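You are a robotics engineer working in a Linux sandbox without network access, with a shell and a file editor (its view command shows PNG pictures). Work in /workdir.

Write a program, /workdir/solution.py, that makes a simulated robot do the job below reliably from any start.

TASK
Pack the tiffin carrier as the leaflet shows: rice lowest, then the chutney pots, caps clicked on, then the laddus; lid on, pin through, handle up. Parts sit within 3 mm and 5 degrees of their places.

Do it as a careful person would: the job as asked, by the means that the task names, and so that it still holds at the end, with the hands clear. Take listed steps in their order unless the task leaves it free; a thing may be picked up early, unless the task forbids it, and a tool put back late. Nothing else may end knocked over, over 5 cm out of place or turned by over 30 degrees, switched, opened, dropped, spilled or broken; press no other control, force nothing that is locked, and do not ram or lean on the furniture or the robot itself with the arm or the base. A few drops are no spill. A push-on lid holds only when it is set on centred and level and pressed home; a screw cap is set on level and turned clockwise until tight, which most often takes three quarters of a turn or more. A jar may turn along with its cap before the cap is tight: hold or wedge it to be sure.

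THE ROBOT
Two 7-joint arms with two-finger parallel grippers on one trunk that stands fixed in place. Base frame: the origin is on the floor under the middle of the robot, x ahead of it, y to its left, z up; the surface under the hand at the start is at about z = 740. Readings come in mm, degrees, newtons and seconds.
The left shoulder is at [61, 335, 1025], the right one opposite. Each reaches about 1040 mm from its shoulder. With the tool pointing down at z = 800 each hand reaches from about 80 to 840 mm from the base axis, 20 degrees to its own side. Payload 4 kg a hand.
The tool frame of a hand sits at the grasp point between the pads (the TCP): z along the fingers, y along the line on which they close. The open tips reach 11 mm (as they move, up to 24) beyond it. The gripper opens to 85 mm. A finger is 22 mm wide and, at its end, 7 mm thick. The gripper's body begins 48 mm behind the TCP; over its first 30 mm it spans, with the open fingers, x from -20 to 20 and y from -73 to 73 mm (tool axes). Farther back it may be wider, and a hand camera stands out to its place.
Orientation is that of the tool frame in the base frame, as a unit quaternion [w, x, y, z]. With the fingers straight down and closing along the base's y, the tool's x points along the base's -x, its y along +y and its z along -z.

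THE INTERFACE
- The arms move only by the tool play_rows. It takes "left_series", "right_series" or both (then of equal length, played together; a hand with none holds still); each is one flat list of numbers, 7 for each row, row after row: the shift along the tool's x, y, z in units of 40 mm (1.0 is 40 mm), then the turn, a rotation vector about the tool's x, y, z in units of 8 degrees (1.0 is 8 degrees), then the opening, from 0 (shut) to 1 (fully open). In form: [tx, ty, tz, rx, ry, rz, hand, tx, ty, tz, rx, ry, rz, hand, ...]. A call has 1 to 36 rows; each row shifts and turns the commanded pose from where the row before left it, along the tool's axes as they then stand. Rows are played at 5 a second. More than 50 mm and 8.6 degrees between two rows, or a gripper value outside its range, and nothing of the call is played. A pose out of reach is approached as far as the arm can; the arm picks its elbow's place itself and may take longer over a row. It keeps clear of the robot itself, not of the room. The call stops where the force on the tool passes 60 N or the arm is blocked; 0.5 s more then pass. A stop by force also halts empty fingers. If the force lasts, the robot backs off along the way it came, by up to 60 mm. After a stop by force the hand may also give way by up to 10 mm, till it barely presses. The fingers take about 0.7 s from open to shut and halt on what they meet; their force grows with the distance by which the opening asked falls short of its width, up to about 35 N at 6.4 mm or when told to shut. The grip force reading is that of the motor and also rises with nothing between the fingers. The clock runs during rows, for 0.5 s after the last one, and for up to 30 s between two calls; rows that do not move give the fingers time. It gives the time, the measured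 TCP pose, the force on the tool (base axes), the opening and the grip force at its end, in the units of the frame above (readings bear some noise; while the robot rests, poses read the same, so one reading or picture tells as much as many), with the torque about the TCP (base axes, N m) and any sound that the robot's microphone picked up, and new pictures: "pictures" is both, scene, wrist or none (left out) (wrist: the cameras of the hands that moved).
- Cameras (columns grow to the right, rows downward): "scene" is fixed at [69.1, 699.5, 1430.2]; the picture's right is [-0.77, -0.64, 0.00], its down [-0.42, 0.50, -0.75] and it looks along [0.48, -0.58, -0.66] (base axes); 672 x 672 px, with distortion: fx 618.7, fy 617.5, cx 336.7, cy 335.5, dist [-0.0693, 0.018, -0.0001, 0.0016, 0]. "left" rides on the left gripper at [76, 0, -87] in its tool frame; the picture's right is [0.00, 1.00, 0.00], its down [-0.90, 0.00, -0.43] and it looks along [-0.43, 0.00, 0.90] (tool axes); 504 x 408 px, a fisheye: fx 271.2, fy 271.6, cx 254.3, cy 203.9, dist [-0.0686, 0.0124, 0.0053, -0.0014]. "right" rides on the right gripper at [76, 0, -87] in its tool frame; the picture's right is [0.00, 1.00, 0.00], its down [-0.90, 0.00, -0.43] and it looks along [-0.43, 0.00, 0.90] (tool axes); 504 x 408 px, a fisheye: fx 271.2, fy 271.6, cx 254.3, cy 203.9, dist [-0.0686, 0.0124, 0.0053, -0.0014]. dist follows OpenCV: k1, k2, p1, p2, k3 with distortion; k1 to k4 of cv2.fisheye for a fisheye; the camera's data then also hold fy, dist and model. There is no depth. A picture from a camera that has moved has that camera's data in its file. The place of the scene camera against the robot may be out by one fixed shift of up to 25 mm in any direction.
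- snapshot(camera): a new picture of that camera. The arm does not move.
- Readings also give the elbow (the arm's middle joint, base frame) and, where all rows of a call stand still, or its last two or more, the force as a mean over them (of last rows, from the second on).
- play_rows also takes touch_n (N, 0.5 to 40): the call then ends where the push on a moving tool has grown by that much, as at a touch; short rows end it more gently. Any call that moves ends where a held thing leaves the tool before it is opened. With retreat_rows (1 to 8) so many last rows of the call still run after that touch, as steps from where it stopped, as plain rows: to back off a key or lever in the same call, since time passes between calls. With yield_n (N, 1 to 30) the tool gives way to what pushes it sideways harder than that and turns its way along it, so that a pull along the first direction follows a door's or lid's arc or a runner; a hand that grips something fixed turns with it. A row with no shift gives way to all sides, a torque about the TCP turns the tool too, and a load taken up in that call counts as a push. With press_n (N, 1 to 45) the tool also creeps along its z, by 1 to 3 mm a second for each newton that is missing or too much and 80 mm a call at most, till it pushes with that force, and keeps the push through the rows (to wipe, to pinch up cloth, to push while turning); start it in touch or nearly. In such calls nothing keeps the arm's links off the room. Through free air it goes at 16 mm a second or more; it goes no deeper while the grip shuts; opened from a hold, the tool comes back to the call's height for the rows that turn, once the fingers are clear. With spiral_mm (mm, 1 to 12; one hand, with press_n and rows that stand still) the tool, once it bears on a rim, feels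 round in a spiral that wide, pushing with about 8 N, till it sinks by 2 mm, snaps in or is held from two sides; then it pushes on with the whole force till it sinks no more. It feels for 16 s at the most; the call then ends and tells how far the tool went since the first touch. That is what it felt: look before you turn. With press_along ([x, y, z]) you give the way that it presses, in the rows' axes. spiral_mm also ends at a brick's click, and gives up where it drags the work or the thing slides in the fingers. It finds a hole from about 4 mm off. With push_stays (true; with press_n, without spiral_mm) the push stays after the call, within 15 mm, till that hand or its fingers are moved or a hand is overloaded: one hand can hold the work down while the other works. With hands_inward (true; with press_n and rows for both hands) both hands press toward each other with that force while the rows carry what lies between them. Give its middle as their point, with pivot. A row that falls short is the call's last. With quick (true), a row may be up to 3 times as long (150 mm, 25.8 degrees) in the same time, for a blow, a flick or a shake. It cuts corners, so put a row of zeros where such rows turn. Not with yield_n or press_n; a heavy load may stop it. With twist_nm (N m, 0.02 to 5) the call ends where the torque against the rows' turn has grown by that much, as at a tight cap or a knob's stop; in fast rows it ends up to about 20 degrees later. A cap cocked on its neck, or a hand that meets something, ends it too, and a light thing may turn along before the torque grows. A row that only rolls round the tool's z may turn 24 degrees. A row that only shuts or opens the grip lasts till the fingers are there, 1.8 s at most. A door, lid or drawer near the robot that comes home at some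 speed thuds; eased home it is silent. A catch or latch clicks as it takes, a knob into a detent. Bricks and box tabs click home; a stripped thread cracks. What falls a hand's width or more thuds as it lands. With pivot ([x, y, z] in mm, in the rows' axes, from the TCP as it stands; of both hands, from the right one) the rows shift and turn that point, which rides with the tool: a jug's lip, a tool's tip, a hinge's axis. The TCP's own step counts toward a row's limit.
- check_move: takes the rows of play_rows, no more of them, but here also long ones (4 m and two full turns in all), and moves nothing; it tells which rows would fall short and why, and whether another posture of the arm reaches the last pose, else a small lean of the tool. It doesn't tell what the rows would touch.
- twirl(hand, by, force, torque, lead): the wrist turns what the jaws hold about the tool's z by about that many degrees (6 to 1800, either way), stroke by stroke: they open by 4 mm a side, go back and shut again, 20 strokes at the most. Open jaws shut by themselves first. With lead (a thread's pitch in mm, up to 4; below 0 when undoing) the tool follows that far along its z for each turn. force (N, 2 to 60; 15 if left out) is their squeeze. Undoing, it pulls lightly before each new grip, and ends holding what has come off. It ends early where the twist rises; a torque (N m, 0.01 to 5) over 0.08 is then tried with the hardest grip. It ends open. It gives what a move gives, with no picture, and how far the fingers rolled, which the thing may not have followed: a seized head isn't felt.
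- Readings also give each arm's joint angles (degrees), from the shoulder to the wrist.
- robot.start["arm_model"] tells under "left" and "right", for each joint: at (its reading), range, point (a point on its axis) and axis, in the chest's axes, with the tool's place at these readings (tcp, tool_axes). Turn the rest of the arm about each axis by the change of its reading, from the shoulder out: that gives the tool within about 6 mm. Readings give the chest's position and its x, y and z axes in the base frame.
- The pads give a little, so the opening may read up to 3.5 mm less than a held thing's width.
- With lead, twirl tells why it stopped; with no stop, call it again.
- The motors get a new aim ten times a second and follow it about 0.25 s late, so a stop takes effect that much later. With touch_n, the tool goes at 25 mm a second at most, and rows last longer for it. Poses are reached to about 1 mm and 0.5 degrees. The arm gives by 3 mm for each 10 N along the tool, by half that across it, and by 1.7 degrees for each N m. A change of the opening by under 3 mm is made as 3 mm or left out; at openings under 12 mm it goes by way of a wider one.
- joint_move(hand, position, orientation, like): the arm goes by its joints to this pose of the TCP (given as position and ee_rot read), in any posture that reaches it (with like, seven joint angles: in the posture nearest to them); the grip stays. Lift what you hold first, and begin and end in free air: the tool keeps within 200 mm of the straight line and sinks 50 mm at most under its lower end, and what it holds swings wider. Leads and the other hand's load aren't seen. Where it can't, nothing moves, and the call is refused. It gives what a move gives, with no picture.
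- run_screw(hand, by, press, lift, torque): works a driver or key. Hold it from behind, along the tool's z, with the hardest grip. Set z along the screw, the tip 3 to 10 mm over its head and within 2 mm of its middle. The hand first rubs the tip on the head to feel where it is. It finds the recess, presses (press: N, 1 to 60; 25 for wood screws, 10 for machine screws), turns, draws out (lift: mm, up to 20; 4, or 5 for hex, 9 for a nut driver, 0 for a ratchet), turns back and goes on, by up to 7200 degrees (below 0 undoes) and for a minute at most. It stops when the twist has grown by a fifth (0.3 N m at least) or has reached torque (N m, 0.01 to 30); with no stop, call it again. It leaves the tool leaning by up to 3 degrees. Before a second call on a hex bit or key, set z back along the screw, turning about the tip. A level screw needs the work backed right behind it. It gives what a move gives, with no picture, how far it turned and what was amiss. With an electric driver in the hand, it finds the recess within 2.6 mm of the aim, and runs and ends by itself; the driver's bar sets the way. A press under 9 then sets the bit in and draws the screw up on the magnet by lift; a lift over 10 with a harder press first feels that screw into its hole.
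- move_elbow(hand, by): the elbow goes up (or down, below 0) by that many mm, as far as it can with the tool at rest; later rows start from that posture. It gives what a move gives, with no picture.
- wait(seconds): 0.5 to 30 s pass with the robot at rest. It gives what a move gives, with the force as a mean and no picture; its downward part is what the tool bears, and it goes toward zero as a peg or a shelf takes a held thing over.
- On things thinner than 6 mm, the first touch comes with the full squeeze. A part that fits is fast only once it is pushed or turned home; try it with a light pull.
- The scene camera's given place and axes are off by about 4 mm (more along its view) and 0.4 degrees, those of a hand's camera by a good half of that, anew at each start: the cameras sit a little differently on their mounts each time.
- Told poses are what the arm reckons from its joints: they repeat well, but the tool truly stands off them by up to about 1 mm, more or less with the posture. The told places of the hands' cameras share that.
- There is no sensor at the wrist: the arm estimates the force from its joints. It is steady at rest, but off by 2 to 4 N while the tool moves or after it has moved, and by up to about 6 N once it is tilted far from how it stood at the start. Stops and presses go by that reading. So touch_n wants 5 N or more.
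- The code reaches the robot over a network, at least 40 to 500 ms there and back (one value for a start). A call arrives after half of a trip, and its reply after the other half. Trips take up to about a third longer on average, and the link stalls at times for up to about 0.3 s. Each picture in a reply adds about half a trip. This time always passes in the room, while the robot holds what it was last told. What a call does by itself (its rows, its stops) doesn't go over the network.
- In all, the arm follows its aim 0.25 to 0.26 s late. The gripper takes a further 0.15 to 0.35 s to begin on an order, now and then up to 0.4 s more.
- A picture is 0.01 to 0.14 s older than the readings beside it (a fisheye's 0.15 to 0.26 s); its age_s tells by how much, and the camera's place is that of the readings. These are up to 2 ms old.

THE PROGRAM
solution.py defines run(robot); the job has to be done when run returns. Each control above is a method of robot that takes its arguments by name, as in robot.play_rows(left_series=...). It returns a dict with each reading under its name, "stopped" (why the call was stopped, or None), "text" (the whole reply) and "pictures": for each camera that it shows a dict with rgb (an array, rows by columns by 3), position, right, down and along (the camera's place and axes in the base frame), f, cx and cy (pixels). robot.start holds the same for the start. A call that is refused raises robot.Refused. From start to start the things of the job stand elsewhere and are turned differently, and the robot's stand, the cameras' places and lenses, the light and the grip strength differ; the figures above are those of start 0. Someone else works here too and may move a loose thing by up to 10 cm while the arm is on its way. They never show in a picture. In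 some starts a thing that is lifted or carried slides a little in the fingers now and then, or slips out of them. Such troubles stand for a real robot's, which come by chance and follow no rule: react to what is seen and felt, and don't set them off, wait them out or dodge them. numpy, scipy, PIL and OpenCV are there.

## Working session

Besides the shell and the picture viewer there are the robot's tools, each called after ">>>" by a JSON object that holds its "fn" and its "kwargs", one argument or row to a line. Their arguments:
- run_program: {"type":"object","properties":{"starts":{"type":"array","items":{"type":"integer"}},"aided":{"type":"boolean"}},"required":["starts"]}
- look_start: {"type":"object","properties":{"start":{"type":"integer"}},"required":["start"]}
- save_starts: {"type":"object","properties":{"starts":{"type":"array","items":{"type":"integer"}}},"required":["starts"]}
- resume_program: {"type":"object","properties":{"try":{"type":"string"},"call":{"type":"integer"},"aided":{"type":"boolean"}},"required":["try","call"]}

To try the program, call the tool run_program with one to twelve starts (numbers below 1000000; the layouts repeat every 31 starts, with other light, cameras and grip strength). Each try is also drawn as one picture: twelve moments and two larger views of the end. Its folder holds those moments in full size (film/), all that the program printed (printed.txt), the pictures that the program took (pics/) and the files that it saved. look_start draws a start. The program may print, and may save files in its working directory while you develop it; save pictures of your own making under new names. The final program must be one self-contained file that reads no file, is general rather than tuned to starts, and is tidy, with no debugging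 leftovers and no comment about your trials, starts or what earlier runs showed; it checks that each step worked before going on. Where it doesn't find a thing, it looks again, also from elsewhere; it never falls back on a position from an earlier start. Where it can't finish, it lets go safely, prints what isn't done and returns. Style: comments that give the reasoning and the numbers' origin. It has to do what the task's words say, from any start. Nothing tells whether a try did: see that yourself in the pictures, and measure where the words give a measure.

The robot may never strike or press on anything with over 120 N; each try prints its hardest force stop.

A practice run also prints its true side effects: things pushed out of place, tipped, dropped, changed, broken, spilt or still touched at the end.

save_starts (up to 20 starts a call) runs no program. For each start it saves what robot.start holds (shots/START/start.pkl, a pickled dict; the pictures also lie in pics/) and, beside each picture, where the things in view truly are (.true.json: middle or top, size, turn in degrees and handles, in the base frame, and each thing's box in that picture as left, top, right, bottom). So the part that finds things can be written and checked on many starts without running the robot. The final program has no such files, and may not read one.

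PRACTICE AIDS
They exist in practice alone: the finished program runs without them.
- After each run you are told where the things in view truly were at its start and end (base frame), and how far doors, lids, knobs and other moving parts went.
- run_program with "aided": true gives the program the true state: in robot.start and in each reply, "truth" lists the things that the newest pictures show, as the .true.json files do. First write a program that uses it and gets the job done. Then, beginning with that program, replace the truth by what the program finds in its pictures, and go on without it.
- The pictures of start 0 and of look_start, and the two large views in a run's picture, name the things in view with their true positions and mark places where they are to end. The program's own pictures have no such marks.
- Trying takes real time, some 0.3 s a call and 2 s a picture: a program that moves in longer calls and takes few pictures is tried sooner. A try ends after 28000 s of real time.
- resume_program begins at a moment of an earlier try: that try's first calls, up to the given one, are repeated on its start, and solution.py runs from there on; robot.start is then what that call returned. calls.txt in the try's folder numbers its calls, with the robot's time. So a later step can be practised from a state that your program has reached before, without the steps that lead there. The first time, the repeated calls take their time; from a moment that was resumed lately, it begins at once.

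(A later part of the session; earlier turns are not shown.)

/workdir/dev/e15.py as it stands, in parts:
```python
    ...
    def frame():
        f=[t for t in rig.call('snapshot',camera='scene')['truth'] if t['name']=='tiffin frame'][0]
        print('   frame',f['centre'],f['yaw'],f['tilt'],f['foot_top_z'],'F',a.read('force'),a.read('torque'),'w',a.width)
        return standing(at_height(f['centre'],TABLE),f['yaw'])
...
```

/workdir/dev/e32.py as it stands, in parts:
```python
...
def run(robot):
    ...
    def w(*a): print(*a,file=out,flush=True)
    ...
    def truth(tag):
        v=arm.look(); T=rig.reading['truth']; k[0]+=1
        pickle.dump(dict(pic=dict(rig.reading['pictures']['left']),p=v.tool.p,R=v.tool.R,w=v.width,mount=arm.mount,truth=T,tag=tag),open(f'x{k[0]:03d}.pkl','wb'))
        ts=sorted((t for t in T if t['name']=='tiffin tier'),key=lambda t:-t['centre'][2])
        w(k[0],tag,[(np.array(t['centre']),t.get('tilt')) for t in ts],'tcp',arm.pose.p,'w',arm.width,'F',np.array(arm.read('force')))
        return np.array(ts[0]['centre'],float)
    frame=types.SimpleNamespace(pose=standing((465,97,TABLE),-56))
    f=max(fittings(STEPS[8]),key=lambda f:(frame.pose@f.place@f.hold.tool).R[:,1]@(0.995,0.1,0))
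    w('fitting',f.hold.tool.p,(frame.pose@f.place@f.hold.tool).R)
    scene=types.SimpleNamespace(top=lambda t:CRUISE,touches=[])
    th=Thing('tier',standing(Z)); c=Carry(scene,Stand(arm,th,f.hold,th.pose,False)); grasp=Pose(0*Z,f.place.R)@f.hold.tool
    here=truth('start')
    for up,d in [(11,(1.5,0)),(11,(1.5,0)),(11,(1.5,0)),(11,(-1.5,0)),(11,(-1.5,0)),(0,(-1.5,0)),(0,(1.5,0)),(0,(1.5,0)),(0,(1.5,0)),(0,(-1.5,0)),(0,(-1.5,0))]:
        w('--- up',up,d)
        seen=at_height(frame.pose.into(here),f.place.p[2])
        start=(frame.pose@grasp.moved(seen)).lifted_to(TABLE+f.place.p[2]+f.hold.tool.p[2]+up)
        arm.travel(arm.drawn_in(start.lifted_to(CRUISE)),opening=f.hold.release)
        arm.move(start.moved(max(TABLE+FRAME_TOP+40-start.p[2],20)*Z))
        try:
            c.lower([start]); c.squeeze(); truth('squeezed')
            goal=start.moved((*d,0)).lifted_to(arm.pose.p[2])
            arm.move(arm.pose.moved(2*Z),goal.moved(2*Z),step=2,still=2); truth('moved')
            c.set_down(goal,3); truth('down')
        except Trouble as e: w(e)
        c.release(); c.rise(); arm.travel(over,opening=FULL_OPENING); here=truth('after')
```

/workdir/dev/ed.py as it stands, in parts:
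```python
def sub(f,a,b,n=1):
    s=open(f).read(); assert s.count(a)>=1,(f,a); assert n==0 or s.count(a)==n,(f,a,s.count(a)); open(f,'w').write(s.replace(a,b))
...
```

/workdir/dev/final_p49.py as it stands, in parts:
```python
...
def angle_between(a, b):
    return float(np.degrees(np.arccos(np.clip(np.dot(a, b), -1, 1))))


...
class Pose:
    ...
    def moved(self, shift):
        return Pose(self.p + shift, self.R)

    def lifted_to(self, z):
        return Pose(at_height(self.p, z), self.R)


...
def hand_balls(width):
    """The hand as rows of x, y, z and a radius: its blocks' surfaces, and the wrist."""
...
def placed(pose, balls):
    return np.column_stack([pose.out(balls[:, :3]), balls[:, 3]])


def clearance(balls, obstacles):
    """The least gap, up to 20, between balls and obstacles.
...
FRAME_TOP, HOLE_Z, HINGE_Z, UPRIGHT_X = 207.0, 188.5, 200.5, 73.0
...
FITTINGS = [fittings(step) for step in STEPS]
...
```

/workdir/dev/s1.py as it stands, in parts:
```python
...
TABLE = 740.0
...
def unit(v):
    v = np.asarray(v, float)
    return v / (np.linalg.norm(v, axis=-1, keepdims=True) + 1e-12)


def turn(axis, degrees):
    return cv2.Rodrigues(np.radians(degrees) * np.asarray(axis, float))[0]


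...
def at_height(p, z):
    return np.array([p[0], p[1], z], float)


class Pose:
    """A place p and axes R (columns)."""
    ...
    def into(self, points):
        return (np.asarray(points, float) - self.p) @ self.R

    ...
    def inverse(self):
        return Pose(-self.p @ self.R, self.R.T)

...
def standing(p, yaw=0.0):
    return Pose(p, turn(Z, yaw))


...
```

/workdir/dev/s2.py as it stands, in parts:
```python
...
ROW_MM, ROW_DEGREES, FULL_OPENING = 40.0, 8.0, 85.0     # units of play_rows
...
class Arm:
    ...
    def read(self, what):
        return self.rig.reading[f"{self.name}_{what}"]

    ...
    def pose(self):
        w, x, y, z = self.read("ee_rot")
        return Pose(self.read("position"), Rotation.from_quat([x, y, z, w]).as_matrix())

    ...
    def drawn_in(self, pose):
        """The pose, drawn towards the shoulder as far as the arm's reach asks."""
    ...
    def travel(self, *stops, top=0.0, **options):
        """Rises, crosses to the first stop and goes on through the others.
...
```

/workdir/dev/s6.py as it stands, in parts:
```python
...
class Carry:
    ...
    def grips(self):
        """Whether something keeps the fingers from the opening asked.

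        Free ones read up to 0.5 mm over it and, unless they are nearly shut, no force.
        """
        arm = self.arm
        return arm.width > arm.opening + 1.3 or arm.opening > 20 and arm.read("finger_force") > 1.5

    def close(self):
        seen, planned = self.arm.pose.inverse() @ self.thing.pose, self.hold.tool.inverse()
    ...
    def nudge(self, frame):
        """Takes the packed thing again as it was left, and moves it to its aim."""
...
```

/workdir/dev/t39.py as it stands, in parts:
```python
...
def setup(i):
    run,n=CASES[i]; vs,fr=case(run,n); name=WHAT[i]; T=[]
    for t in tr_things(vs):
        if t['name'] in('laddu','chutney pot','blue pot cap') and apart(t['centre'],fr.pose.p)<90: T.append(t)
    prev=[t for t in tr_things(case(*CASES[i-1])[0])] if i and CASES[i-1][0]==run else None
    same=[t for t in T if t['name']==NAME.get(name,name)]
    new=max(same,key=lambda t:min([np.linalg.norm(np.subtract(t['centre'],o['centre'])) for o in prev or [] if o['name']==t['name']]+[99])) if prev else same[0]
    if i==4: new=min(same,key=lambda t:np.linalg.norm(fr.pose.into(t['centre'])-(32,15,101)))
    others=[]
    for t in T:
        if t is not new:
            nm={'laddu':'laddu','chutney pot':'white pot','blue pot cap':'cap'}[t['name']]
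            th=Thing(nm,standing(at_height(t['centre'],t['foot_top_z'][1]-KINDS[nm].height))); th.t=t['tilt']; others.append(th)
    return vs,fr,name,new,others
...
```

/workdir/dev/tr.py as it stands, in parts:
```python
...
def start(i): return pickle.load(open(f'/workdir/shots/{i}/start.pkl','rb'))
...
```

```bash
cd /workdir/dev; cp final_p49.py ../solution.py; cat ../runs/072_start2218/exp.txt | sed 's/array//g' | cut -c1-170
```

```text
fitting [  6.6 -67.3  51.4] [[-0.1  1.  -0.1]
 [ 0.8  0.1  0.6]
 [ 0.6  0.  -0.8]]
1 start [(([462.,  96., 870.]), 0), (([464.,  97., 820.]), 0)] tcp [ 428.5   73.1 1020.5] w 85.2 F [0.7 0.8 0.2]
--- up 11 (1.5, 0)
2 squeezed [(([462.,  97., 872.]), 1), (([464.,  97., 820.]), 0)] tcp [395.7  83.  906.3] w 4.0 F [-0.3  0.1 -1.4]
3 moved [(([463.,  97., 874.]), 2), (([464.,  97., 820.]), 0)] tcp [397.2  82.  907.9] w 4.0 F [ 1.5  0.  -2.4]
4 down [(([463.,  97., 872.]), 1), (([464.,  97., 820.]), 0)] tcp [397.2  82.2 905.9] w 4.0 F [1.2 0.2 0. ]
5 after [(([463.,  96., 870.]), 0), (([464.,  97., 820.]), 0)] tcp [ 428.8   72.7 1020.8] w 85.2 F [ 0.2 -0.9 -0.7]
--- up 11 (1.5, 0)
6 squeezed [(([462.,  97., 872.]), 1), (([464.,  97., 820.]), 0)] tcp [396.3  82.6 904.2] w 4.0 F [ 0.2  0.7 -0.3]
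7 moved [(([465.,  96., 874.]), 2), (([464.,  97., 820.]), 0)] tcp [398.4  82.3 905.5] w 4.0 F [ 1.3  0.2 -1.6]
8 down [(([465.,  96., 872.]), 2), (([464.,  97., 820.]), 0)] tcp [398.3  82.2 903.6] w 4.0 F [1.6 0.7 0.2]
9 after [(([465.,  96., 870.]), 0), (([464.,  97., 820.]), 0)] tcp [ 428.8   73.  1020.4] w 84.9 F [ 0.4 -0.4 -0.5]
--- up 11 (1.5, 0)
10 squeezed [(([465.,  97., 872.]), 2), (([464.,  97., 820.]), 0)] tcp [399.   82.7 905.6] w 4.0 F [ 0.1  1.  -0.7]
11 moved [(([467.,  97., 872.]), 2), (([464.,  97., 820.]), 0)] tcp [400.1  82.2 907.5] w 4.0 F [-0.5  0.4 -1.1]
12 down [(([467.,  96., 872.]), 4), (([464.,  97., 820.]), 0)] tcp [399.2  81.8 904.4] w 4.0 F [-0.6  0.3 -0.9]
13 after [(([467.,  96., 872.]), 3), (([464.,  97., 820.]), 0)] tcp [ 428.2   73.5 1020.2] w 85.2 F [-0.1 -0.3  0.2]
--- up 11 (-1.5, 0)
14 squeezed [(([468.,  97., 872.]), 3), (([465.,  97., 820.]), 0)] tcp [401.5  82.1 905.7] w 4.0 F [ 1.  -0.6 -0.8]
15 moved [(([466.,  97., 873.]), 3), (([465.,  97., 820.]), 0)] tcp [399.2  82.4 907.1] w 4.0 F [ 1.2  0.6 -1.7]
16 down [(([467.,  97., 873.]), 6), (([465.,  97., 820.]), 0)] tcp [399.5  82.  903.6] w 4.0 F [1.4 0.6 0.6]
17 after [(([468.,  97., 872.]), 3), (([465.,  97., 820.]), 0)] tcp [ 428.4   72.3 1020.4] w 85.2 F [ 0.5 -0.1 -0.2]
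--- up 11 (-1.5, 0)
18 squeezed [(([469.,  97., 872.]), 3), (([466.,  97., 820.]), 0)] tcp [402.2  82.9 904.9] w 4.0 F [-1.1  0.1 -0.5]
19 moved [(([467.,  97., 872.]), 2), (([466.,  97., 820.]), 0)] tcp [400.5  83.1 906.3] w 4.0 F [ 1.2  0.  -2.7]
20 down [(([468.,  97., 873.]), 6), (([466.,  97., 820.]), 0)] tcp [400.4  82.4 902.3] w 4.0 F [1.9 1.  0.6]
21 after [(([469.,  97., 872.]), 4), (([466.,  97., 820.]), 0)] tcp [ 428.5   73.2 1020.5] w 85.2 F [ 0.2  0.7 -0.4]
--- up 0 (-1.5, 0)
22 squeezed [(([469.,  97., 872.]), 3), (([466.,  97., 820.]), 0)] tcp [402.4  83.7 894.5] w 4.7 F [ 0.8  2.5 -0.3]
23 moved [(([468.,  96., 872.]), 2), (([466.,  96., 820.]), 0)] tcp [401.5  83.1 895.7] w 4.7 F [ 2.   2.8 -0.1]
24 down [(([468.,  96., 872.]), 2), (([465.,  96., 820.]), 0)] tcp [401.2  83.6 895.5] w 4.7 F [1.3 0.4 0.4]
25 after [(([467.,  96., 872.]), 2), (([465.,  96., 820.]), 0)] tcp [ 428.9   73.2 1020.9] w 84.9 F [ 0.4  0.3 -0.5]
--- up 0 (1.5, 0)
26 squeezed [(([467.,  95., 872.]), 1), (([465.,  95., 820.]), 0)] tcp [400.7  82.6 894.7] w 4.7 F [2.1 2.6 1.7]
27 moved [(([467.,  95., 872.]), 1), (([465.,  95., 820.]), 0)] tcp [401.2  83.1 895.8] w 4.7 F [-0.9  3.9 -1.6]
28 down [(([467.,  95., 871.]), 1), (([466.,  95., 820.]), 0)] tcp [401.6  82.7 894.9] w 4.7 F [-1.8  2.5  0.4]
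29 after [(([468.,  95., 870.]), 0), (([466.,  95., 820.]), 0)] tcp [ 428.4   72.6 1021.1] w 85.2 F [-0.6  0.9  0.1]
--- up 0 (1.5, 0)
30 squeezed [(([468.,  93., 872.]), 1), (([468.,  93., 820.]), 0)] tcp [402.1  81.5 894.2] w 4.7 F [1.  1.3 0.4]
31 moved [(([468.,  93., 874.]), 1), (([468.,  93., 820.]), 0)] tcp [402.5  81.2 896.1] w 4.7 F [ 1.   1.1 -2.5]
32 down [(([469.,  93., 872.]), 1), (([468.,  93., 820.]), 0)] tcp [402.8  81.8 894.1] w 4.7 F [0.8 2.1 0.8]
33 after [(([469.,  93., 870.]), 0), (([468.,  93., 820.]), 0)] tcp [ 428.4   72.4 1021.1] w 85.2 F [ 0.8 -0.1 -1.3]
--- up 0 (1.5, 0)
34 squeezed [(([468.,  91., 872.]), 1), (([469.,  93., 820.]), 0)] tcp [402.2  80.1 893.8] w 5.3 F [-0.1  3.1 -0.8]
35 moved [(([470.,  91., 874.]), 1), (([469.,  92., 820.]), 0)] tcp [404.3  79.8 895.8] w 5.3 F [-0.8  3.3 -1.9]
36 down [(([470.,  91., 872.]), 1), (([469.,  92., 820.]), 0)] tcp [404.6  80.  893.8] w 5.3 F [1.5 1.9 0.2]
37 after [(([470.,  91., 870.]), 0), (([469.,  92., 820.]), 0)] tcp [ 428.2   73.  1020.8] w 84.9 F [-0.5  1.1 -1.4]
--- up 0 (-1.5, 0)
38 squeezed [(([469.,  88., 872.]), 1), (([470.,  90., 820.]), 0)] tcp [403.3  77.4 894.9] w 4.7 F [0.3 1.1 1.9]
39 moved [(([469.,  89., 873.]), 1), (([470.,  90., 820.]), 0)] tcp [403.1  77.2 896.4] w 4.7 F [ 1.2  0.5 -1. ]
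40 down [(([468.,  89., 871.]), 1), (([470.,  90., 820.]), 0)] tcp [402.5  77.7 894.5] w 4.7 F [0.9 0.4 0.1]
41 after [(([469.,  89., 870.]), 0), (([470.,  90., 820.]), 0)] tcp [ 428.2   72.6 1020.3] w 85.2 F [-0.1  0.9 -0.4]
--- up 0 (-1.5, 0)
42 squeezed [(([468.,  87., 871.]), 1), (([469.,  88., 820.]), 0)] tcp [402.9  75.1 895.8] w 4.7 F [ 1.3  0.8 -0.5]
43 moved [(([467.,  87., 873.]), 1), (([469.,  88., 820.]), 0)] tcp [401.6  74.9 897.3] w 4.7 F [ 2.3  1.3 -2.3]
44 down [(([467.,  87., 872.]), 1), (([469.,  88., 820.]), 0)] tcp [401.7  75.1 895.8] w 4.7 F [1.9 0.4 0.7]
45 after [(([467.,  87., 870.]), 0), (([469.,  88., 820.]), 0)] tcp [ 429.    73.3 1019.9] w 84.9 F [-0.1  0.4  0.4]
```

```bash
cd /workdir/dev; python3 - <<'EOF'
s=open('e32.py').read()
s=s.replace("""        return np.array(ts[0]['centre'],float)""","""        for t in T:
            if t['name']=='tiffin frame': frame.pose=standing((*t['centre'][:2],TABLE),t['yaw']); tag=='after' and w('   frame',t['centre'],t['yaw'])
        return np.array(ts[0]['centre'],float)""")
a=s.index("    for up,d in"); b=s.index("        seen=at_height")
s=s[:a]+"""    P,M=(1.5,0),(-1.5,0)
    for roll,d in [(2,P),(2,P),(2,P),(2,P),(2,M),(2,M),(2,(0,1.5)),(2,(0,-1.5)),(3,P),(3,P),(3,P),(3,M),(3,M),(0,(2.5,0)),(0,(2.5,0)),(2,M),(2,M)]:
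        w('--- roll',roll,d); up=11
"""+s[b:]
s=s.replace("""        arm.travel(arm.drawn_in(start""","""        start=Pose(start.p,turn(unit(np.cross(Z,frame.pose.p-start.p)),roll)@start.R)
        arm.travel(arm.drawn_in(start""")
open('e32.py','w').write(s)
EOF
bash mk2.sh s1.py s2.py s3.py s4.py s5.py s6.py e32.py; grep -n "def turn\b" -A6 s1.py
```

```text
43:def turn(axis, degrees):
44-    return cv2.Rodrigues(np.radians(degrees) * np.asarray(axis, float))[0]
45-
46-
47-def turn_vector(matrix):
48-    return np.degrees(Rotation.from_matrix(matrix).as_rotvec())
49-
```

>>> {"fn": "resume_program", "kwargs": {
  "try": "071_start2218",
  "call": 498,
  "aided": true
}}

```text
start 2218: the program ran to its end; ended at 1633 s after 240 calls; force stops 0; side effects: none; picture: runs/073_start2218/film.png
truly, at the start (base frame, mm): tiffin frame middle [482.0, 83.0, 843.0], turned -17.0 degrees; rice tier middle [459.0, 300.0, 767.0], turned -111.0 degrees; tiffin tier middle [717.0, 97.0, 767.0], turned -168.0 degrees; tiffin tier middle [656.0, 384.0, 767.0], turned 114.0 degrees; chutney pot middle [523.0, -50.0, 755.0], turned -90.0 degrees; chutney pot middle [485.0, -346.0, 755.0], turned 149.0 degrees; chutney pot middle [477.0, -161.0, 755.0], turned 49.0 degrees; laddu middle [658.0, 236.0, 759.0], turned 46.0 degrees; laddu middle [581.0, -110.0, 759.0], turned -167.0 degrees; laddu middle [583.0, -342.0, 759.0], turned 39.0 degrees; laddu middle [590.0, -224.0, 759.0], turned 80.0 degrees; tiffin lid middle [461.0, 526.0, 755.0], turned 19.0 degrees; locking pin middle [809.0, -94.0, 746.0], turned 128.0 degrees; blue pot cap middle [439.0, -73.0, 745.0], turned -16.0 degrees; blue pot cap middle [674.0, -364.0, 745.0], turned 173.0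 degrees; blue pot cap middle [437.0, -257.0, 745.0], turned 92.0 degrees
truly, at the end (base frame, mm): tiffin frame middle [455.0, 103.0, 843.0], turned -56.0 degrees; rice tier middle [454.0, 103.0, 770.0], turned -119.0 degrees; tiffin tier middle [453.0, 105.0, 820.0], turned 10.0 degrees; tiffin tier middle [452.0, 104.0, 870.0], turned 118.0 degrees; laddu middle [658.0, 236.0, 759.0], turned 46.0 degrees; laddu middle [581.0, -110.0, 759.0], turned -167.0 degrees; laddu middle [583.0, -342.0, 759.0], turned 39.0 degrees; laddu middle [590.0, -224.0, 759.0], turned 80.0 degrees; tiffin lid middle [461.0, 526.0, 755.0], turned 19.0 degrees; locking pin middle [809.0, -94.0, 746.0], turned 128.0 degrees; tiffin handle middle [524.0, 150.0, 925.0], turned to -100.0 degrees (shut -100.0, open 0.0); pin rest middle [673.0, -150.0, 752.0], turned -90.0 degrees
truly, parts that move: tiffin handle turns from -100 (shut) to 0 (open) degrees: -100 at the start, -100 to -100 on the way, -100 at the end
```

```bash
cd /workdir/dev; cp final_p49.py ../solution.py; cat ../runs/073_start2218/exp.txt | sed 's/array//g; s/[(),]//g; s/\. / /g' | cut -c1-130
```

```text
fitting [  6.6 -67.3  51.4] [[-0.1  1  -0.1]
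 [ 0.8  0.1  0.6]
 [ 0.6  0  -0.8]]
1 start [[462  96 870.] 0 [464  97 820.] 0] tcp [ 428.1   73  1020.5] w 85.2 F [0.7 0.8 0.2]
--- roll 2 1.5 0
2 squeezed [[462  96 870.] 0 [463  97 820.] 0] tcp [396.1  82.8 905.8] w 4.0 F [ 0.6  0.7 -1 ]
3 moved [[463  96 872.] 0 [463  97 820.] 0] tcp [397.4  83  907.2] w 4.0 F [ 1.4  0.2 -1.5]
4 down [[463  96 871.] 0 [463  97 820.] 0] tcp [397.1  83.3 906 ] w 4.0 F [1.4 0.8 0.7]
5 after [[462  97 870.] 0 [463  97 820.] 0] tcp [ 428    73  1020.8] w 85.2 F [-0.3 -0.6 -1.7]
   frame [463.0 96.0 843.0] -57.0
--- roll 2 1.5 0
6 squeezed [[461  97 870.] 0 [463  97 820.] 0] tcp [396   84  905.1] w 4.0 F [-0.2  0.1 -1.1]
7 moved [[463  98 872.] 0 [463  97 820.] 0] tcp [397.1  84.6 906.7] w 4.0 F [ 0.3  0.6 -2.3]
8 down [[462  97 870.] 0 [463  97 820.] 0] tcp [396.6  83.9 905.2] w 4.0 F [ 1.2  1  -0.3]
9 after [[462  97 870.] 0 [463  97 820.] 0] tcp [ 428.9   73.1 1020.1] w 84.9 F [1.5 0.3 0.2]
   frame [463.0 96.0 843.0] -57.0
--- roll 2 1.5 0
10 squeezed [[462  98 870.] 0 [463  97 820.] 0] tcp [396.1  84.8 906 ] w 4.0 F [ 0.1  1  -1.2]
11 moved [[463  99 872.] 0 [463  97 820.] 0] tcp [397.5  85.3 907.8] w 4.0 F [ 0.2  0.1 -1.6]
12 down [[463  98 870.] 0 [463  97 820.] 0] tcp [397.3  84.9 906 ] w 4.0 F [-0.2  0.7  0.2]
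13 after [[463  98 870.] 0 [463  97 820.] 0] tcp [ 427.4   73.4 1021.1] w 85.2 F [-0.8 -0.4 -0.9]
   frame [463.0 96.0 843.0] -57.0
--- roll 2 1.5 0
14 squeezed [[463  97 870.] 0 [463  97 820.] 0] tcp [397.3  85  905.3] w 4.0 F [ 1.1  0  -1.7]
15 moved [[463  98 872.] 0 [463  97 820.] 0] tcp [397.2  85.1 906.6] w 4.0 F [-0.2  0.5 -2.1]
16 down [[463  98 871.] 0 [463  97 820.] 0] tcp [397.9  85.2 905.3] w 4.0 F [ 0.4  1.3 -0.9]
17 after [[463  98 870.] 0 [463  97 820.] 0] tcp [ 428.4   73.3 1019.8] w 85.2 F [ 0.2 -0.1  0.4]
   frame [463.0 96.0 843.0] -57.0
--- roll 2 -1.5 0
18 squeezed [[462  98 870.] 0 [463  97 820.] 0] tcp [396.8  85.5 904.8] w 4.0 F [ 0   1.4 -0.1]
19 moved [[461  98 872.] 0 [462  97 820.] 0] tcp [395.5  85.3 906.5] w 4.0 F [1.3 0.8 0.1]
20 down [[461  98 870.] 0 [462  97 820.] 0] tcp [395.1  85  904.8] w 4.0 F [ 0.9 -0.4  0.2]
21 after [[461  98 870.] 0 [462  97 820.] 0] tcp [ 428.4   72.5 1020.3] w 85.2 F [ 0  -0.2 -1.3]
   frame [463.0 96.0 843.0] -57.0
--- roll 2 -1.5 0
22 squeezed [[459  97 870.] 0 [461  97 820.] 0] tcp [393.9  84.3 905.1] w 4.0 F [ 3.5  0  -0.5]
23 moved [[458  98 872.] 0 [460  98 820.] 0] tcp [393.1  85.4 907 ] w 4.0 F [ 3.1 -0.7 -2.5]
24 down [[458  98 870.] 0 [460  98 820.] 0] tcp [392.6  85.2 904.9] w 4.0 F [ 1.7  0.2 -1.2]
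25 after [[459  98 870.] 0 [460  98 820.] 0] tcp [ 428.4   72.9 1020.1] w 85.2 F [-0.6 -0.8 -1.2]
   frame [462.0 97.0 843.0] -57.0
--- roll 2 0 1.5
26 squeezed [[458  98 871.] 0 [460  98 820.] 0] tcp [393   85.7 904.9] w 4.0 F [ 3.4  0.4 -1.6]
27 moved [[458  99 872.] 0 [459  99 820.] 0] tcp [392.2  86.7 907 ] w 4.0 F [ 3.5 -1.3 -1.2]
28 down [[458 100 870.] 0 [459  99 820.] 0] tcp [392.3  86.9 904.9] w 4.0 F [ 2.9  1.7 -0.8]
29 after [[458 100 870.] 0 [459  99 820.] 0] tcp [ 427.7   73.3 1020.4] w 85.2 F [ 0.1  1.5 -0.8]
   frame [461.0 98.0 843.0] -57.0
--- roll 2 0 -1.5
30 squeezed [[458 100 870.] 0 [459  99 820.] 0] tcp [392.2  86.5 905.8] w 4.0 F [ 2.7 -0.9 -1 ]
31 moved [[457  99 872.] 0 [459  99 820.] 0] tcp [391.8  86  907.7] w 4.0 F [ 3.3 -0.3 -1.9]
32 down [[457  99 870.] 0 [459  99 820.] 0] tcp [391.7  85.7 905.6] w 4.0 F [ 3.6 -0.3 -0.2]
33 after [[457  99 870.] 0 [459  99 820.] 0] tcp [ 427.9   73.5 1020.9] w 85.2 F [ 1.1  1  -1.3]
   frame [461.0 98.0 843.0] -57.0
--- roll 3 1.5 0
34 squeezed [[456  99 870.] 0 [458  99 820.] 0] tcp [391   86.1 904 ] w 4.0 F [ 2.5  0.5 -0.3]
35 moved [[456  99 871.] 1 [457  99 820.] 0] tcp [391.5  86.7 906 ] w 4.0 F [ 1.8 -2.3 -1.5]
36 down [[456 100 870.] 0 [457  99 820.] 0] tcp [391.2  86.9 904.2] w 4.0 F [ 2.5 -0.2 -1.3]
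37 after [[457 100 870.] 0 [457  99 820.] 0] tcp [ 428    72.4 1019.7] w 85.2 F [ 0.8  2  -0.6]
   frame [460.0 98.0 843.0] -57.0
--- roll 3 1.5 0
38 squeezed [[456 101 871.] 0 [457 101 820.] 0] tcp [390.9  87.6 905.9] w 3.7 F [ 1.5 -1   0.1]
39 moved [[457 101 871.] 1 [457 101 820.] 0] tcp [392.2  88.3 908 ] w 3.7 F [ 1.5 -0.5 -1.5]
40 down [[457 101 870.] 0 [457 101 820.] 0] tcp [392   87.7 905.8] w 3.7 F [ 0.7 -0.1  0.6]
41 after [[457 101 870.] 0 [457 101 820.] 0] tcp [ 427.8   73.6 1020 ] w 85.2 F [ 0   1.2 -1.1]
   frame [460.0 100.0 843.0] -56.0
--- roll 3 1.5 0
42 squeezed [[456 101 871.] 0 [457 101 820.] 0] tcp [391.2  87.3 904.6] w 4.0 F [ 3.6 -0.5 -2 ]
43 moved [[456 101 871.] 1 [457 102 820.] 0] tcp [391.6  87  907 ] w 4.0 F [ 1.3 -1.4 -0.9]
44 down [[457 102 870.] 0 [458 102 820.] 0] tcp [391.7  87.5 904.6] w 4.0 F [ 3.2  1.1 -0.3]
45 after [[456 102 870.] 0 [458 102 820.] 0] tcp [ 428    72.3 1020.3] w 85.2 F [-0.6  1.5 -1.2]
   frame [460.0 100.0 843.0] -56.0
--- roll 3 -1.5 0
46 squeezed [[455 101 870.] 0 [457 102 820.] 0] tcp [390   87  905.5] w 3.7 F [3.1 1  0 ]
47 moved [[454 102 872.] 1 [455 102 820.] 0] tcp [389.1  87.9 908.1] w 4.0 F [ 3.1  0  -0.4]
48 down [[453 102 870.] 0 [455 103 820.] 0] tcp [388.6  88.1 905.7] w 4.0 F [ 1.5  2  -0.8]
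49 after [[453 102 870.] 0 [455 103 820.] 0] tcp [ 427.6   73.2 1020.7] w 85.2 F [0.2 0.6 0.2]
   frame [458.0 102.0 843.0] -56.0
--- roll 3 -1.5 0
50 squeezed [[453 102 871.] 0 [455 102 820.] 0] tcp [387.8  87.5 904.5] w 4.0 F [ 4.7 -0.1 -0.2]
51 moved [[451 102 872.] 1 [453 102 821.] 0] tcp [386.4  88  906.6] w 4.0 F [ 4.7  0.2 -1.4]
52 down [[451 102 870.] 0 [452 102 820.] 0] tcp [385.8  87.8 904.6] w 4.0 F [4.2 0.5 0 ]
53 after [[451 102 870.] 0 [452 102 820.] 0] tcp [ 427.7   73.5 1020.3] w 85.2 F [ 0.9  0.4 -0.1]
   frame [456.0 102.0 843.0] -56.0
--- roll 0 2.5 0
54 squeezed [[451 102 872.] 1 [452 102 820.] 0] tcp [384.7  87.6 905 ] w 4.0 F [ 1   0.2 -0.3]
55 moved [[453 103 874.] 1 [452 102 820.] 0] tcp [387.2  88.6 907.5] w 4.0 F [ 1.4  0.9 -2.6]
56 down [[453 103 872.] 1 [452 102 820.] 0] tcp [387   88.2 905 ] w 4.0 F [ 0.6  0.2 -0.6]
57 after [[453 103 870.] 0 [452 102 820.] 0] tcp [ 428.2   73.5 1021 ] w 85.2 F [ 0.1 -0.6  0.2]
   frame [456.0 102.0 843.0] -56.0
--- roll 0 2.5 0
58 squeezed [[452 103 871.] 1 [452 102 820.] 0] tcp [386.1  88.2 905.8] w 3.7 F [ 0.3 -0.1 -1.1]
59 moved [[455 104 873.] 1 [453 103 820.] 0] tcp [389.5  89.4 907 ] w 3.7 F [-0.4  0.9 -1.1]
60 down [[457 104 872.] 6 [453 103 820.] 0] tcp [389.4  88.8 900.6] w 4.0 F [1.3 0.1 1.4]
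61 after [[457 105 872.] 4 [453 103 820.] 0] tcp [ 428.3   73.2 1020.3] w 85.2 F [ 0.6  0.5 -0.1]
   frame [456.0 102.0 843.0] -56.0
--- roll 2 -1.5 0
62 squeezed [[457 105 872.] 4 [454 104 820.] 0] tcp [390.7  90.5 905.6] w 4.0 F [-0.7  0.2  2.2]
63 moved [[456 105 872.] 2 [454 104 820.] 0] tcp [390.3  90.5 907.6] w 4.0 F [ 2.2 -1.9  1.3]
64 down [[456 106 872.] 3 [454 104 820.] 0] tcp [389.8  90.8 907 ] w 4.0 F [ 3.5 -1.8 -0.7]
65 after [[455 105 870.] 0 [454 104 820.] 0] tcp [ 428.5   73.2 1020.6] w 85.2 F [-0.6 -0.1  0.6]
   frame [455.0 102.0 843.0] -56.0
--- roll 2 -1.5 0
66 squeezed [[454 105 870.] 0 [454 104 820.] 0] tcp [389.2  90.6 905.5] w 3.7 F [ 0.7 -0.5 -0.3]
67 moved [[453 104 872.] 1 [454 104 820.] 0] tcp [387.8  90.6 907.7] w 3.7 F [ 3.4 -1.4 -0.9]
68 down [[452 105 870.] 0 [453 105 820.] 0] tcp [387.2  90.7 905.5] w 4.0 F [ 4.4 -1.7  0.3]
69 after [[452 104 870.] 0 [453 105 820.] 0] tcp [ 427.8   72.6 1020.4] w 85.2 F [0.4 0.8 1.2]
   frame [455.0 103.0 843.0] -56.0
```

```bash
cd /workdir/dev; sed -n 135,160p s5.py; sed -n 225,290p s4.py; grep -n "def clearance" -A22 s1.py
```

```text
        ways = [(yaw, lean, 1) for lean in (0, -15, -25, -35) for yaw in (270, 90, 225, 315, 45, 135, 0, 180)]
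    elif shape == "laddu":
        skew = -8 * np.sign(step.place[0] * step.place[1])
        ways = [(slot + 180 + skew / 2, -20, 1), (slot + 180 + skew, -11, 1), (slot + skew, 11, 1)]
    elif step.place[1] > 0:
        ways = [(slot, 6, 1), (slot + 180, -15, 1), (slot + 180, -25, 1)]
    else:
        ways = [(slot + 180, lean, 1) for lean in (-15, -10, -22)]
    return [Fitting(round_hold(step.name, lean, side), standing(step.place, yaw), (FRAME_TOP + 10 - step.place[2]) * Z)
            for yaw, lean, side in ways]


FITTINGS = [fittings(step) for step in STEPS]


def fitting_ease(arm, frame_pose, fitting):
    tool = fitting.place @ fitting.hold.tool
    return min(arm.ease(frame_pose @ tool), arm.ease(frame_pose @ tool.moved(fitting.entry)))


def handle_grasp(frame_pose, R, raised):
    """The pads hold the handle's 11 mm grip 9 mm behind their tips."""
    return frame_pose @ tips_at(handle_line([90], raised)[0] + 9 * R[:, 2], R, 11)


def handle_ways(arms, frame_pose):
    moves = np.hstack([spots - spots.mean(0), 0 * spots])

    def strengths(thing, *moves, **options):
        total, count = evidence(thing.outline, thing.kind.border, thing.pose, views, *moves, **options, hidden_too=True)
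        return total / count

    ways = [(yaw, tilt) for tilt, step in ((0, 360), (22, 45), (45, 30), (68, 24), (90, 15)) for yaw in range(0, 360, step)]
    for way in ways[:1] if is_ball else ways:
        thing = Fallen(name, spots.mean(0), *way)
        thing.pose.p += thing.middle * Z
        found = strengths(thing, moves, grain=2)
        thing.pose.p += moves[found.argmax(), :3]
        rough.append((found.max(), thing))
    things = [thing for _, thing in sorted(rough, key=lambda r: -r[0])[:6]
              if thing.fit(views, shifts(5, X, Y, Z) + turns(12, X, Y) * (not is_ball))]
    best = max(things, key=strengths, default=None)
    if best is None or strengths(best) < best.sure:
        return None
    if is_ball and np.mean([v.sample(v.shares["orange"] * v.shown, best.pose.out(18 * GLOBE)) for v in views]) < 0.05:
        return None  # a small circle is found by chance too; of a laddu, at least a seventh shows orange
    tops = np.outer((1, -1), best.pose.R[:, 2])
    ways = product(range(0, 360, 10), best.rests) if is_ball else [(heading(top), angle_between(top, Z)) for top in tops]
    thing = max((best.settled(*way) for way in ways), key=lambda t: t.credit(views))
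    if thing.tilt or not thing.on_table:
        return thing
    upright = Thing(name, standing(at_height(thing.pose.p, TABLE)))
    return upright if thing.tint(views, upright.kind.colour, 5) > 0.4 and upright.refit(views, 4) else None


class Frame(Thing):
    """The carrier's frame with what is stacked in it: up to three tiers, then the lid."""

    sure = 0.22  # of an upright's rounded edges only the outer side shows
    is_round = False

    def __init__(self, name, pose, stacked=0, raised=FOLDED):
        super().__init__(name, pose)
        self.stack(stacked, raised)

    def stack(self, stacked, raised=FOLDED):
        self.stacked, self.raised = stacked, raised
        top = KINDS[("frame", "tier", "tier", "tier", "lid")[stacked]]
        foot = FLOOR + PITCH * (stacked - 1) if stacked else 0
        self.rim, self.top = top.outline + np.eye(8)[2] * foot, foot + top.height
        heights = np.linspace(max(self.top, 100), FRAME_TOP - 5, 8)
        sides = [edge(np.outer(heights, Z) + (x * UPRIGHT_X, y * 9.7, 0), np.tile(s * Z, (8, 1)), 1.6)
                 for x, y, s in product((-1, 1), repeat=3)]
        # A tier may stand 2 mm off the middle, so its rim is left out unless too little else shows from above.
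        self.outline = np.vstack([handle_outline(raised), *sides, self.rim[:None if self.is_up or not stacked else 0]])

    @property
    def is_up(self):
        return self.raised > RAISED - 20

    def refit(self, views, by):
        return self.fit(views, shifts(by, X, Y) + turns(0.8 * by, Z))

    def locate(self, views):
        middle = fit_outline(self.rim, None, self.pose, views, shifts(8, X, Y))[0].p
        self.best_of([standing(middle, yaw) for yaw in range(0, 360, 3)], views)
        return self.refit(views, 4)

    def shows_rim(self, view):
        """Whether its uppermost rim is where it should be, which shows even where a load hides the uprights."""
        return fit_outline(self.rim, None, self.pose, [view], shifts(4, X, Y))[1] > 0.28

191:def clearance(balls, obstacles):
192-    """The least gap, up to 20, between balls and obstacles.
193-
194-    An obstacle is made of upright posts: rows of x, y, the top's height and a radius.
195-    """
196-    least, low = 20.0, balls[:, 2] - balls[:, 3]
197-    for posts in obstacles:
198-        middle = posts[:, :2].mean(0)
199-        extent = (np.linalg.norm(posts[:, :2] - middle, axis=1) + posts[:, 3]).max() + least
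200-        near = balls[(low < posts[:, 2].max() + least)
201-                     & (np.linalg.norm(balls[:, :2] - middle, axis=1) - balls[:, 3] < extent)]
202-        if len(near):
203-            side, over = cdist(near[:, :2], posts[:, :2]) - posts[:, 3], near[:, 2:3] - posts[:, 2]
204-            gaps = np.where((side > 0) & (over > 0), np.sqrt(side * side + over * over), np.maximum(side, over))
205-            least = min(least, (gaps - near[:, 3:]).min())
206-    return float(least)
207-
208-
```

```bash
cd /workdir/dev; sed -n 313,345p s4.py; cat > t59.py <<'EOF'
exec(open('final_p49.py').read())
np.set_printoptions(precision=1,suppress=True,linewidth=200)
up=np.array([(x*UPRIGHT_X,y,FRAME_TOP,1.8) for x in(-1,1) for y in np.linspace(-9.5,9.5,9)]+[(x*79,y,HINGE_Z+6,3) for x in(-1,1) for y in (-4,0,4,8)])
for n in (0,1,8):
    print('step',n)
    for f in FITTINGS[n][:6]:
        out=[]
        for raise_,roll in ((0,0),(11*(n>0),0),(11*(n>0),2)):
            t=(f.place@f.hold.tool).moved(raise_*Z)
            mid=f.place.out(27*Z); ax=unit(np.cross(Z,-t.p))
            r=Pose(mid,turn(ax,roll))@Pose(t.p-mid,t.R); r=r.lifted_to(t.p[2])
            out.append(min(clearance(placed(r.moved(h*Z),hand_balls(w)),[up]) for h in range(0,200,5) for w in (4,18)))
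        print(round(f.place.yaw),np.array(out), 'lean',round(angle_between(t.R[:,2],-Z)))
EOF
python3 t59.py
```

```text
            strengths = [evidence(handle_outline(a), None, pose, [view], grain=1)[0][0] for a in angles]
            self.pose = pose
            self.stack(self.stacked, angles[np.argmax(strengths)])

    def tipping(self, view):
        """The degrees by which the full carrier is tipped away from a camera on its +x side, going by its seams."""
        seams = np.vstack([rod(polar(69, np.arange(-75, 76, 5), z), 1.5) for z in np.arange(4) * PITCH + 6.6])
        x, y, _ = self.pose.R.T
        about_far_edge = (*np.cross(np.radians(9) * y, 71 * x), *9 * y)
        pose, _ = fit_outline(seams, None, self.pose, [view], shifts(3, y) + [about_far_edge])
        return -turn_vector(pose.R @ self.pose.R.T) @ y

    def posts(self):
        """The top tier is an open ring, so the fingers may go into it."""
        arch = handle_line(np.arange(1, 180, 2.5), self.raised)
        thick = np.where(np.abs(arch[:, :1]) < 28, 5.5, 2)
        rows = [np.hstack([arch + thick * Z, thick]),
                [(x * UPRIGHT_X, y, FRAME_TOP, 1.6) for x in (-1, 1) for y in np.linspace(-9.5, 9.5, 7)],
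                [(*point, 2) for point in polar(67.3, np.arange(0, 360, 2), self.rim[0, 2] + 1)]]
        if self.stacked == 4:
            rows.append([(0, 0, self.top, 14), (0, 0, self.top - 18, 62)])
        elif self.stacked:
            rows.append([(0, 0, self.top - KINDS["tier"].height, 66)])
        return placed(self.pose, np.vstack(rows))


class Pin(Thing):
    """The locking pin, which may lie flat, have one end up on something, or hang in the frame."""

    is_round = False

    @staticmethod
    def lying(p, yaw, slope=PIN_SLOPE, z=PIN_HEAD):
step 0
12 [20.  20.  19.3] lean 0
-8 [20. 20. 20.] lean 15
-15 [20. 20. 20.] lean 25
22 [20. 20. 20.] lean 15
-28 [20. 20. 20.] lean 35
25 [20. 20. 20.] lean 25
step 1
12 [20. 20. 20.] lean 0
-8 [20. 20. 20.] lean 15
-15 [20. 20. 20.] lean 25
22 [20. 20. 20.] lean 15
-28 [20. 20. 20.] lean 35
25 [20. 20. 20.] lean 25
step 8
12 [20. 20. 20.] lean 0
-8 [20. 20. 20.] lean 15
-15 [20. 20. 20.] lean 25
22 [20. 20. 20.] lean 15
-28 [20. 20. 20.] lean 35
25 [20. 20. 20.] lean 25
```

```bash
cd /workdir/dev; mkdir -p bak67; cp s?.py bak67/; cat > p50.py <<'EOF'
from ed import *
sub('s6.py', '''        arm = self.arm
        level = TABLE + self.aim[2] + self.hold.tool.p[2] + 11 * (self.thing.name == "tier")  # above the caps in it
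        start = (frame.pose @ self.grasp.moved(self.seen)).lifted_to(level)
''', '''        arm, start = self.arm, frame.pose @ self.grasp.moved(self.seen)
        level = TABLE + self.aim[2] + self.hold.tool.p[2]
        if self.thing.name == "tier":
            # Level jaws tip its flared wall by 2 degrees, which would lift the far side of its foot over the rim below.
            middle = frame.pose.out(self.seen + self.thing.kind.height / 2 * Z)
            inward = start.R[:, 1] * np.sign(start.into(middle)[1])
            start = Pose(middle, turn(np.cross(Z, inward), 2 + np.degrees(inward[2]))) @ start.moved(-middle)
            level += 11  # above the caps in it
        start = start.lifted_to(level)
''')
EOF
python3 p50.py; python3 - <<'EOF'
s=open('e32.py').read()
a=s.index("    P,M=")
s=s[:a]+"""    c.grasp=grasp
    for d in [(1.5,0),(1.5,0),(-1.5,0),(0,1.5),(0,-1.5),(2.5,0),(-2,0),(-1,1),(1,-1),(1.5,0)]:
        c.seen=at_height(frame.pose.into(here),f.place.p[2]); c.aim=c.seen+frame.pose.R.T@(*d,0); was=here
        try: c.nudge(frame)
        except Trouble as e: w(e)
        arm.travel(over,opening=FULL_OPENING); here=truth('after'); w('   asked',d,'got',here-was,'slope',np.degrees(c.left_at.R[2,1]))
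        c.grasp=(frame.pose.inverse()@c.left_at).moved(-at_height(frame.pose.into(here),f.place.p[2]))
"""
open('e33.py','w').write(s)
EOF
bash mk2.sh s1.py s2.py s3.py s4.py s5.py s6.py e33.py; python3 pl.py 071_start2254; python3 pl.py 071_start2289;  python3 pl.py 071_start2218
```

```text
survey at 8 after [0, 0]
survey at 307 after [274, 281, 285, 289, 291, 293]
survey at 8 after [0, 0]
survey at 108 after [78, 83, 85, 93, 95, 100]
survey at 8 after [0, 0]
survey at 176 after [145, 148, 150, 154, 162, 167]
survey at 345 after [318, 323, 326, 330, 334, 343]
survey at 656 after [630, 636, 640, 644, 646, 650]
survey at 892 after [867, 874, 878, 882, 884, 886]
```

>>> {"fn": "resume_program", "kwargs": {
  "try": "071_start2218",
  "call": 498,
  "aided": true
}}

```text
start 2218: the program ran to its end; ended at 1456 s after 111 calls; force stops 0; side effects: none; picture: runs/074_start2218/film.png
truly, at the start (base frame, mm): tiffin frame middle [482.0, 83.0, 843.0], turned -17.0 degrees; rice tier middle [459.0, 300.0, 767.0], turned -111.0 degrees; tiffin tier middle [717.0, 97.0, 767.0], turned -168.0 degrees; tiffin tier middle [656.0, 384.0, 767.0], turned 114.0 degrees; chutney pot middle [523.0, -50.0, 755.0], turned -90.0 degrees; chutney pot middle [485.0, -346.0, 755.0], turned 149.0 degrees; chutney pot middle [477.0, -161.0, 755.0], turned 49.0 degrees; laddu middle [658.0, 236.0, 759.0], turned 46.0 degrees; laddu middle [581.0, -110.0, 759.0], turned -167.0 degrees; laddu middle [583.0, -342.0, 759.0], turned 39.0 degrees; laddu middle [590.0, -224.0, 759.0], turned 80.0 degrees; tiffin lid middle [461.0, 526.0, 755.0], turned 19.0 degrees; locking pin middle [809.0, -94.0, 746.0], turned 128.0 degrees; blue pot cap middle [439.0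, -73.0, 745.0], turned -16.0 degrees; blue pot cap middle [674.0, -364.0, 745.0], turned 173.0 degrees; blue pot cap middle [437.0, -257.0, 745.0], turned 92.0 degrees
truly, at the end (base frame, mm): tiffin frame middle [463.0, 96.0, 843.0], turned -57.0 degrees; rice tier middle [464.0, 96.0, 770.0], turned -121.0 degrees; tiffin tier middle [465.0, 96.0, 820.0], turned 8.0 degrees; tiffin tier middle [467.0, 97.0, 870.0], turned 112.0 degrees; laddu middle [658.0, 236.0, 759.0], turned 46.0 degrees; laddu middle [581.0, -110.0, 759.0], turned -167.0 degrees; laddu middle [583.0, -342.0, 759.0], turned 39.0 degrees; laddu middle [590.0, -224.0, 759.0], turned 80.0 degrees; tiffin lid middle [461.0, 526.0, 755.0], turned 19.0 degrees; locking pin middle [809.0, -94.0, 746.0], turned 128.0 degrees; tiffin handle middle [533.0, 142.0, 925.0], turned to -100.0 degrees (shut -100.0, open 0.0); pin rest middle [673.0, -150.0, 752.0], turned -90.0 degrees
truly, parts that move: tiffin handle turns from -100 (shut) to 0 (open) degrees: -100 at the start, -100 to -100 on the way, -100 at the end
```

```bash
cd /workdir/dev; cp final_p49.py ../solution.py; cat ../runs/074_start2218/exp.txt | sed 's/array//g; s/[(),]//g; s/\. / /g' | cut -c1-90
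```

```text
fitting [  6.6 -67.3  51.4] [[-0.1  1  -0.1]
 [ 0.8  0.1  0.6]
 [ 0.6  0  -0.8]]
1 start [[462  96 870.] 0 [464  97 820.] 0] tcp [ 428.1   73  1020.5] w 85.2 F [0.7 0.8 0.
2 after [[464  96 870.] 0 [464  97 820.] 0] tcp [ 428.2   73.2 1020.3] w 84.9 F [-0.4 -0.5
   frame [463.0 96.0 843.0] -57.0
   asked 1.5 0 got [2 0 0.] slope -1.938329559119455
3 after [[465  96 870.] 0 [464  97 820.] 0] tcp [ 427.8   73.1 1021 ] w 84.9 F [-0.2  1.2 
   frame [463.0 96.0 843.0] -57.0
   asked 1.5 0 got [1 0 0.] slope -2.1244393769919894
4 after [[464  96 870.] 0 [464  97 820.] 0] tcp [ 427.3   73.1 1020.3] w 85.2 F [ 0.7  0.5
   frame [463.0 96.0 843.0] -57.0
   asked -1.5 0 got [-1  0  0.] slope -2.043378682060211
5 after [[465  98 870.] 0 [464  97 820.] 0] tcp [ 428.4   73.8 1019.8] w 85.2 F [ 0.5  1.3
   frame [463.0 96.0 843.0] -57.0
   asked 0 1.5 got [1 2 0.] slope -1.8818035729454246
6 after [[465  96 870.] 0 [464  97 820.] 0] tcp [ 428.3   73.2 1020.5] w 85.2 F [0.2 1  0.
   frame [463.0 96.0 843.0] -57.0
   asked 0 -1.5 got [ 0 -2  0.] slope -2.1088840301448593
7 after [[467  96 870.] 0 [465  97 820.] 0] tcp [ 427.4   72.3 1020.6] w 85.2 F [ 0.5 -0.1
   frame [463.0 96.0 843.0] -57.0
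   asked 2.5 0 got [2 0 0.] slope -2.043378682060211
8 after [[465  95 870.] 0 [465  96 820.] 0] tcp [ 429    73  1020.5] w 85.2 F [-0.1  0.6  
   frame [463.0 96.0 843.0] -57.0
   asked -2 0 got [-2 -1  0.] slope -2.0994001134109723
9 after [[464  97 870.] 0 [465  96 820.] 0] tcp [ 428.1   72.9 1021.1] w 85.2 F [-0.8 -0.5
   frame [463.0 96.0 843.0] -57.0
   asked -1 1 got [-1  2  0.] slope -2.2867304534466877
10 after [[465  96 870.] 0 [465  96 820.] 0] tcp [ 428.1   72.4 1020.4] w 84.9 F [ 0.3  0 
   frame [463.0 96.0 843.0] -57.0
   asked 1 -1 got [ 1 -1  0.] slope -1.9613468684794084
11 after [[467  97 870.] 0 [465  96 820.] 0] tcp [ 428.4   73.4 1020.8] w 85.2 F [-0.5 -0.
   frame [463.0 96.0 843.0] -57.0
   asked 1.5 0 got [2 1 0.] slope -1.8322455088177978
```

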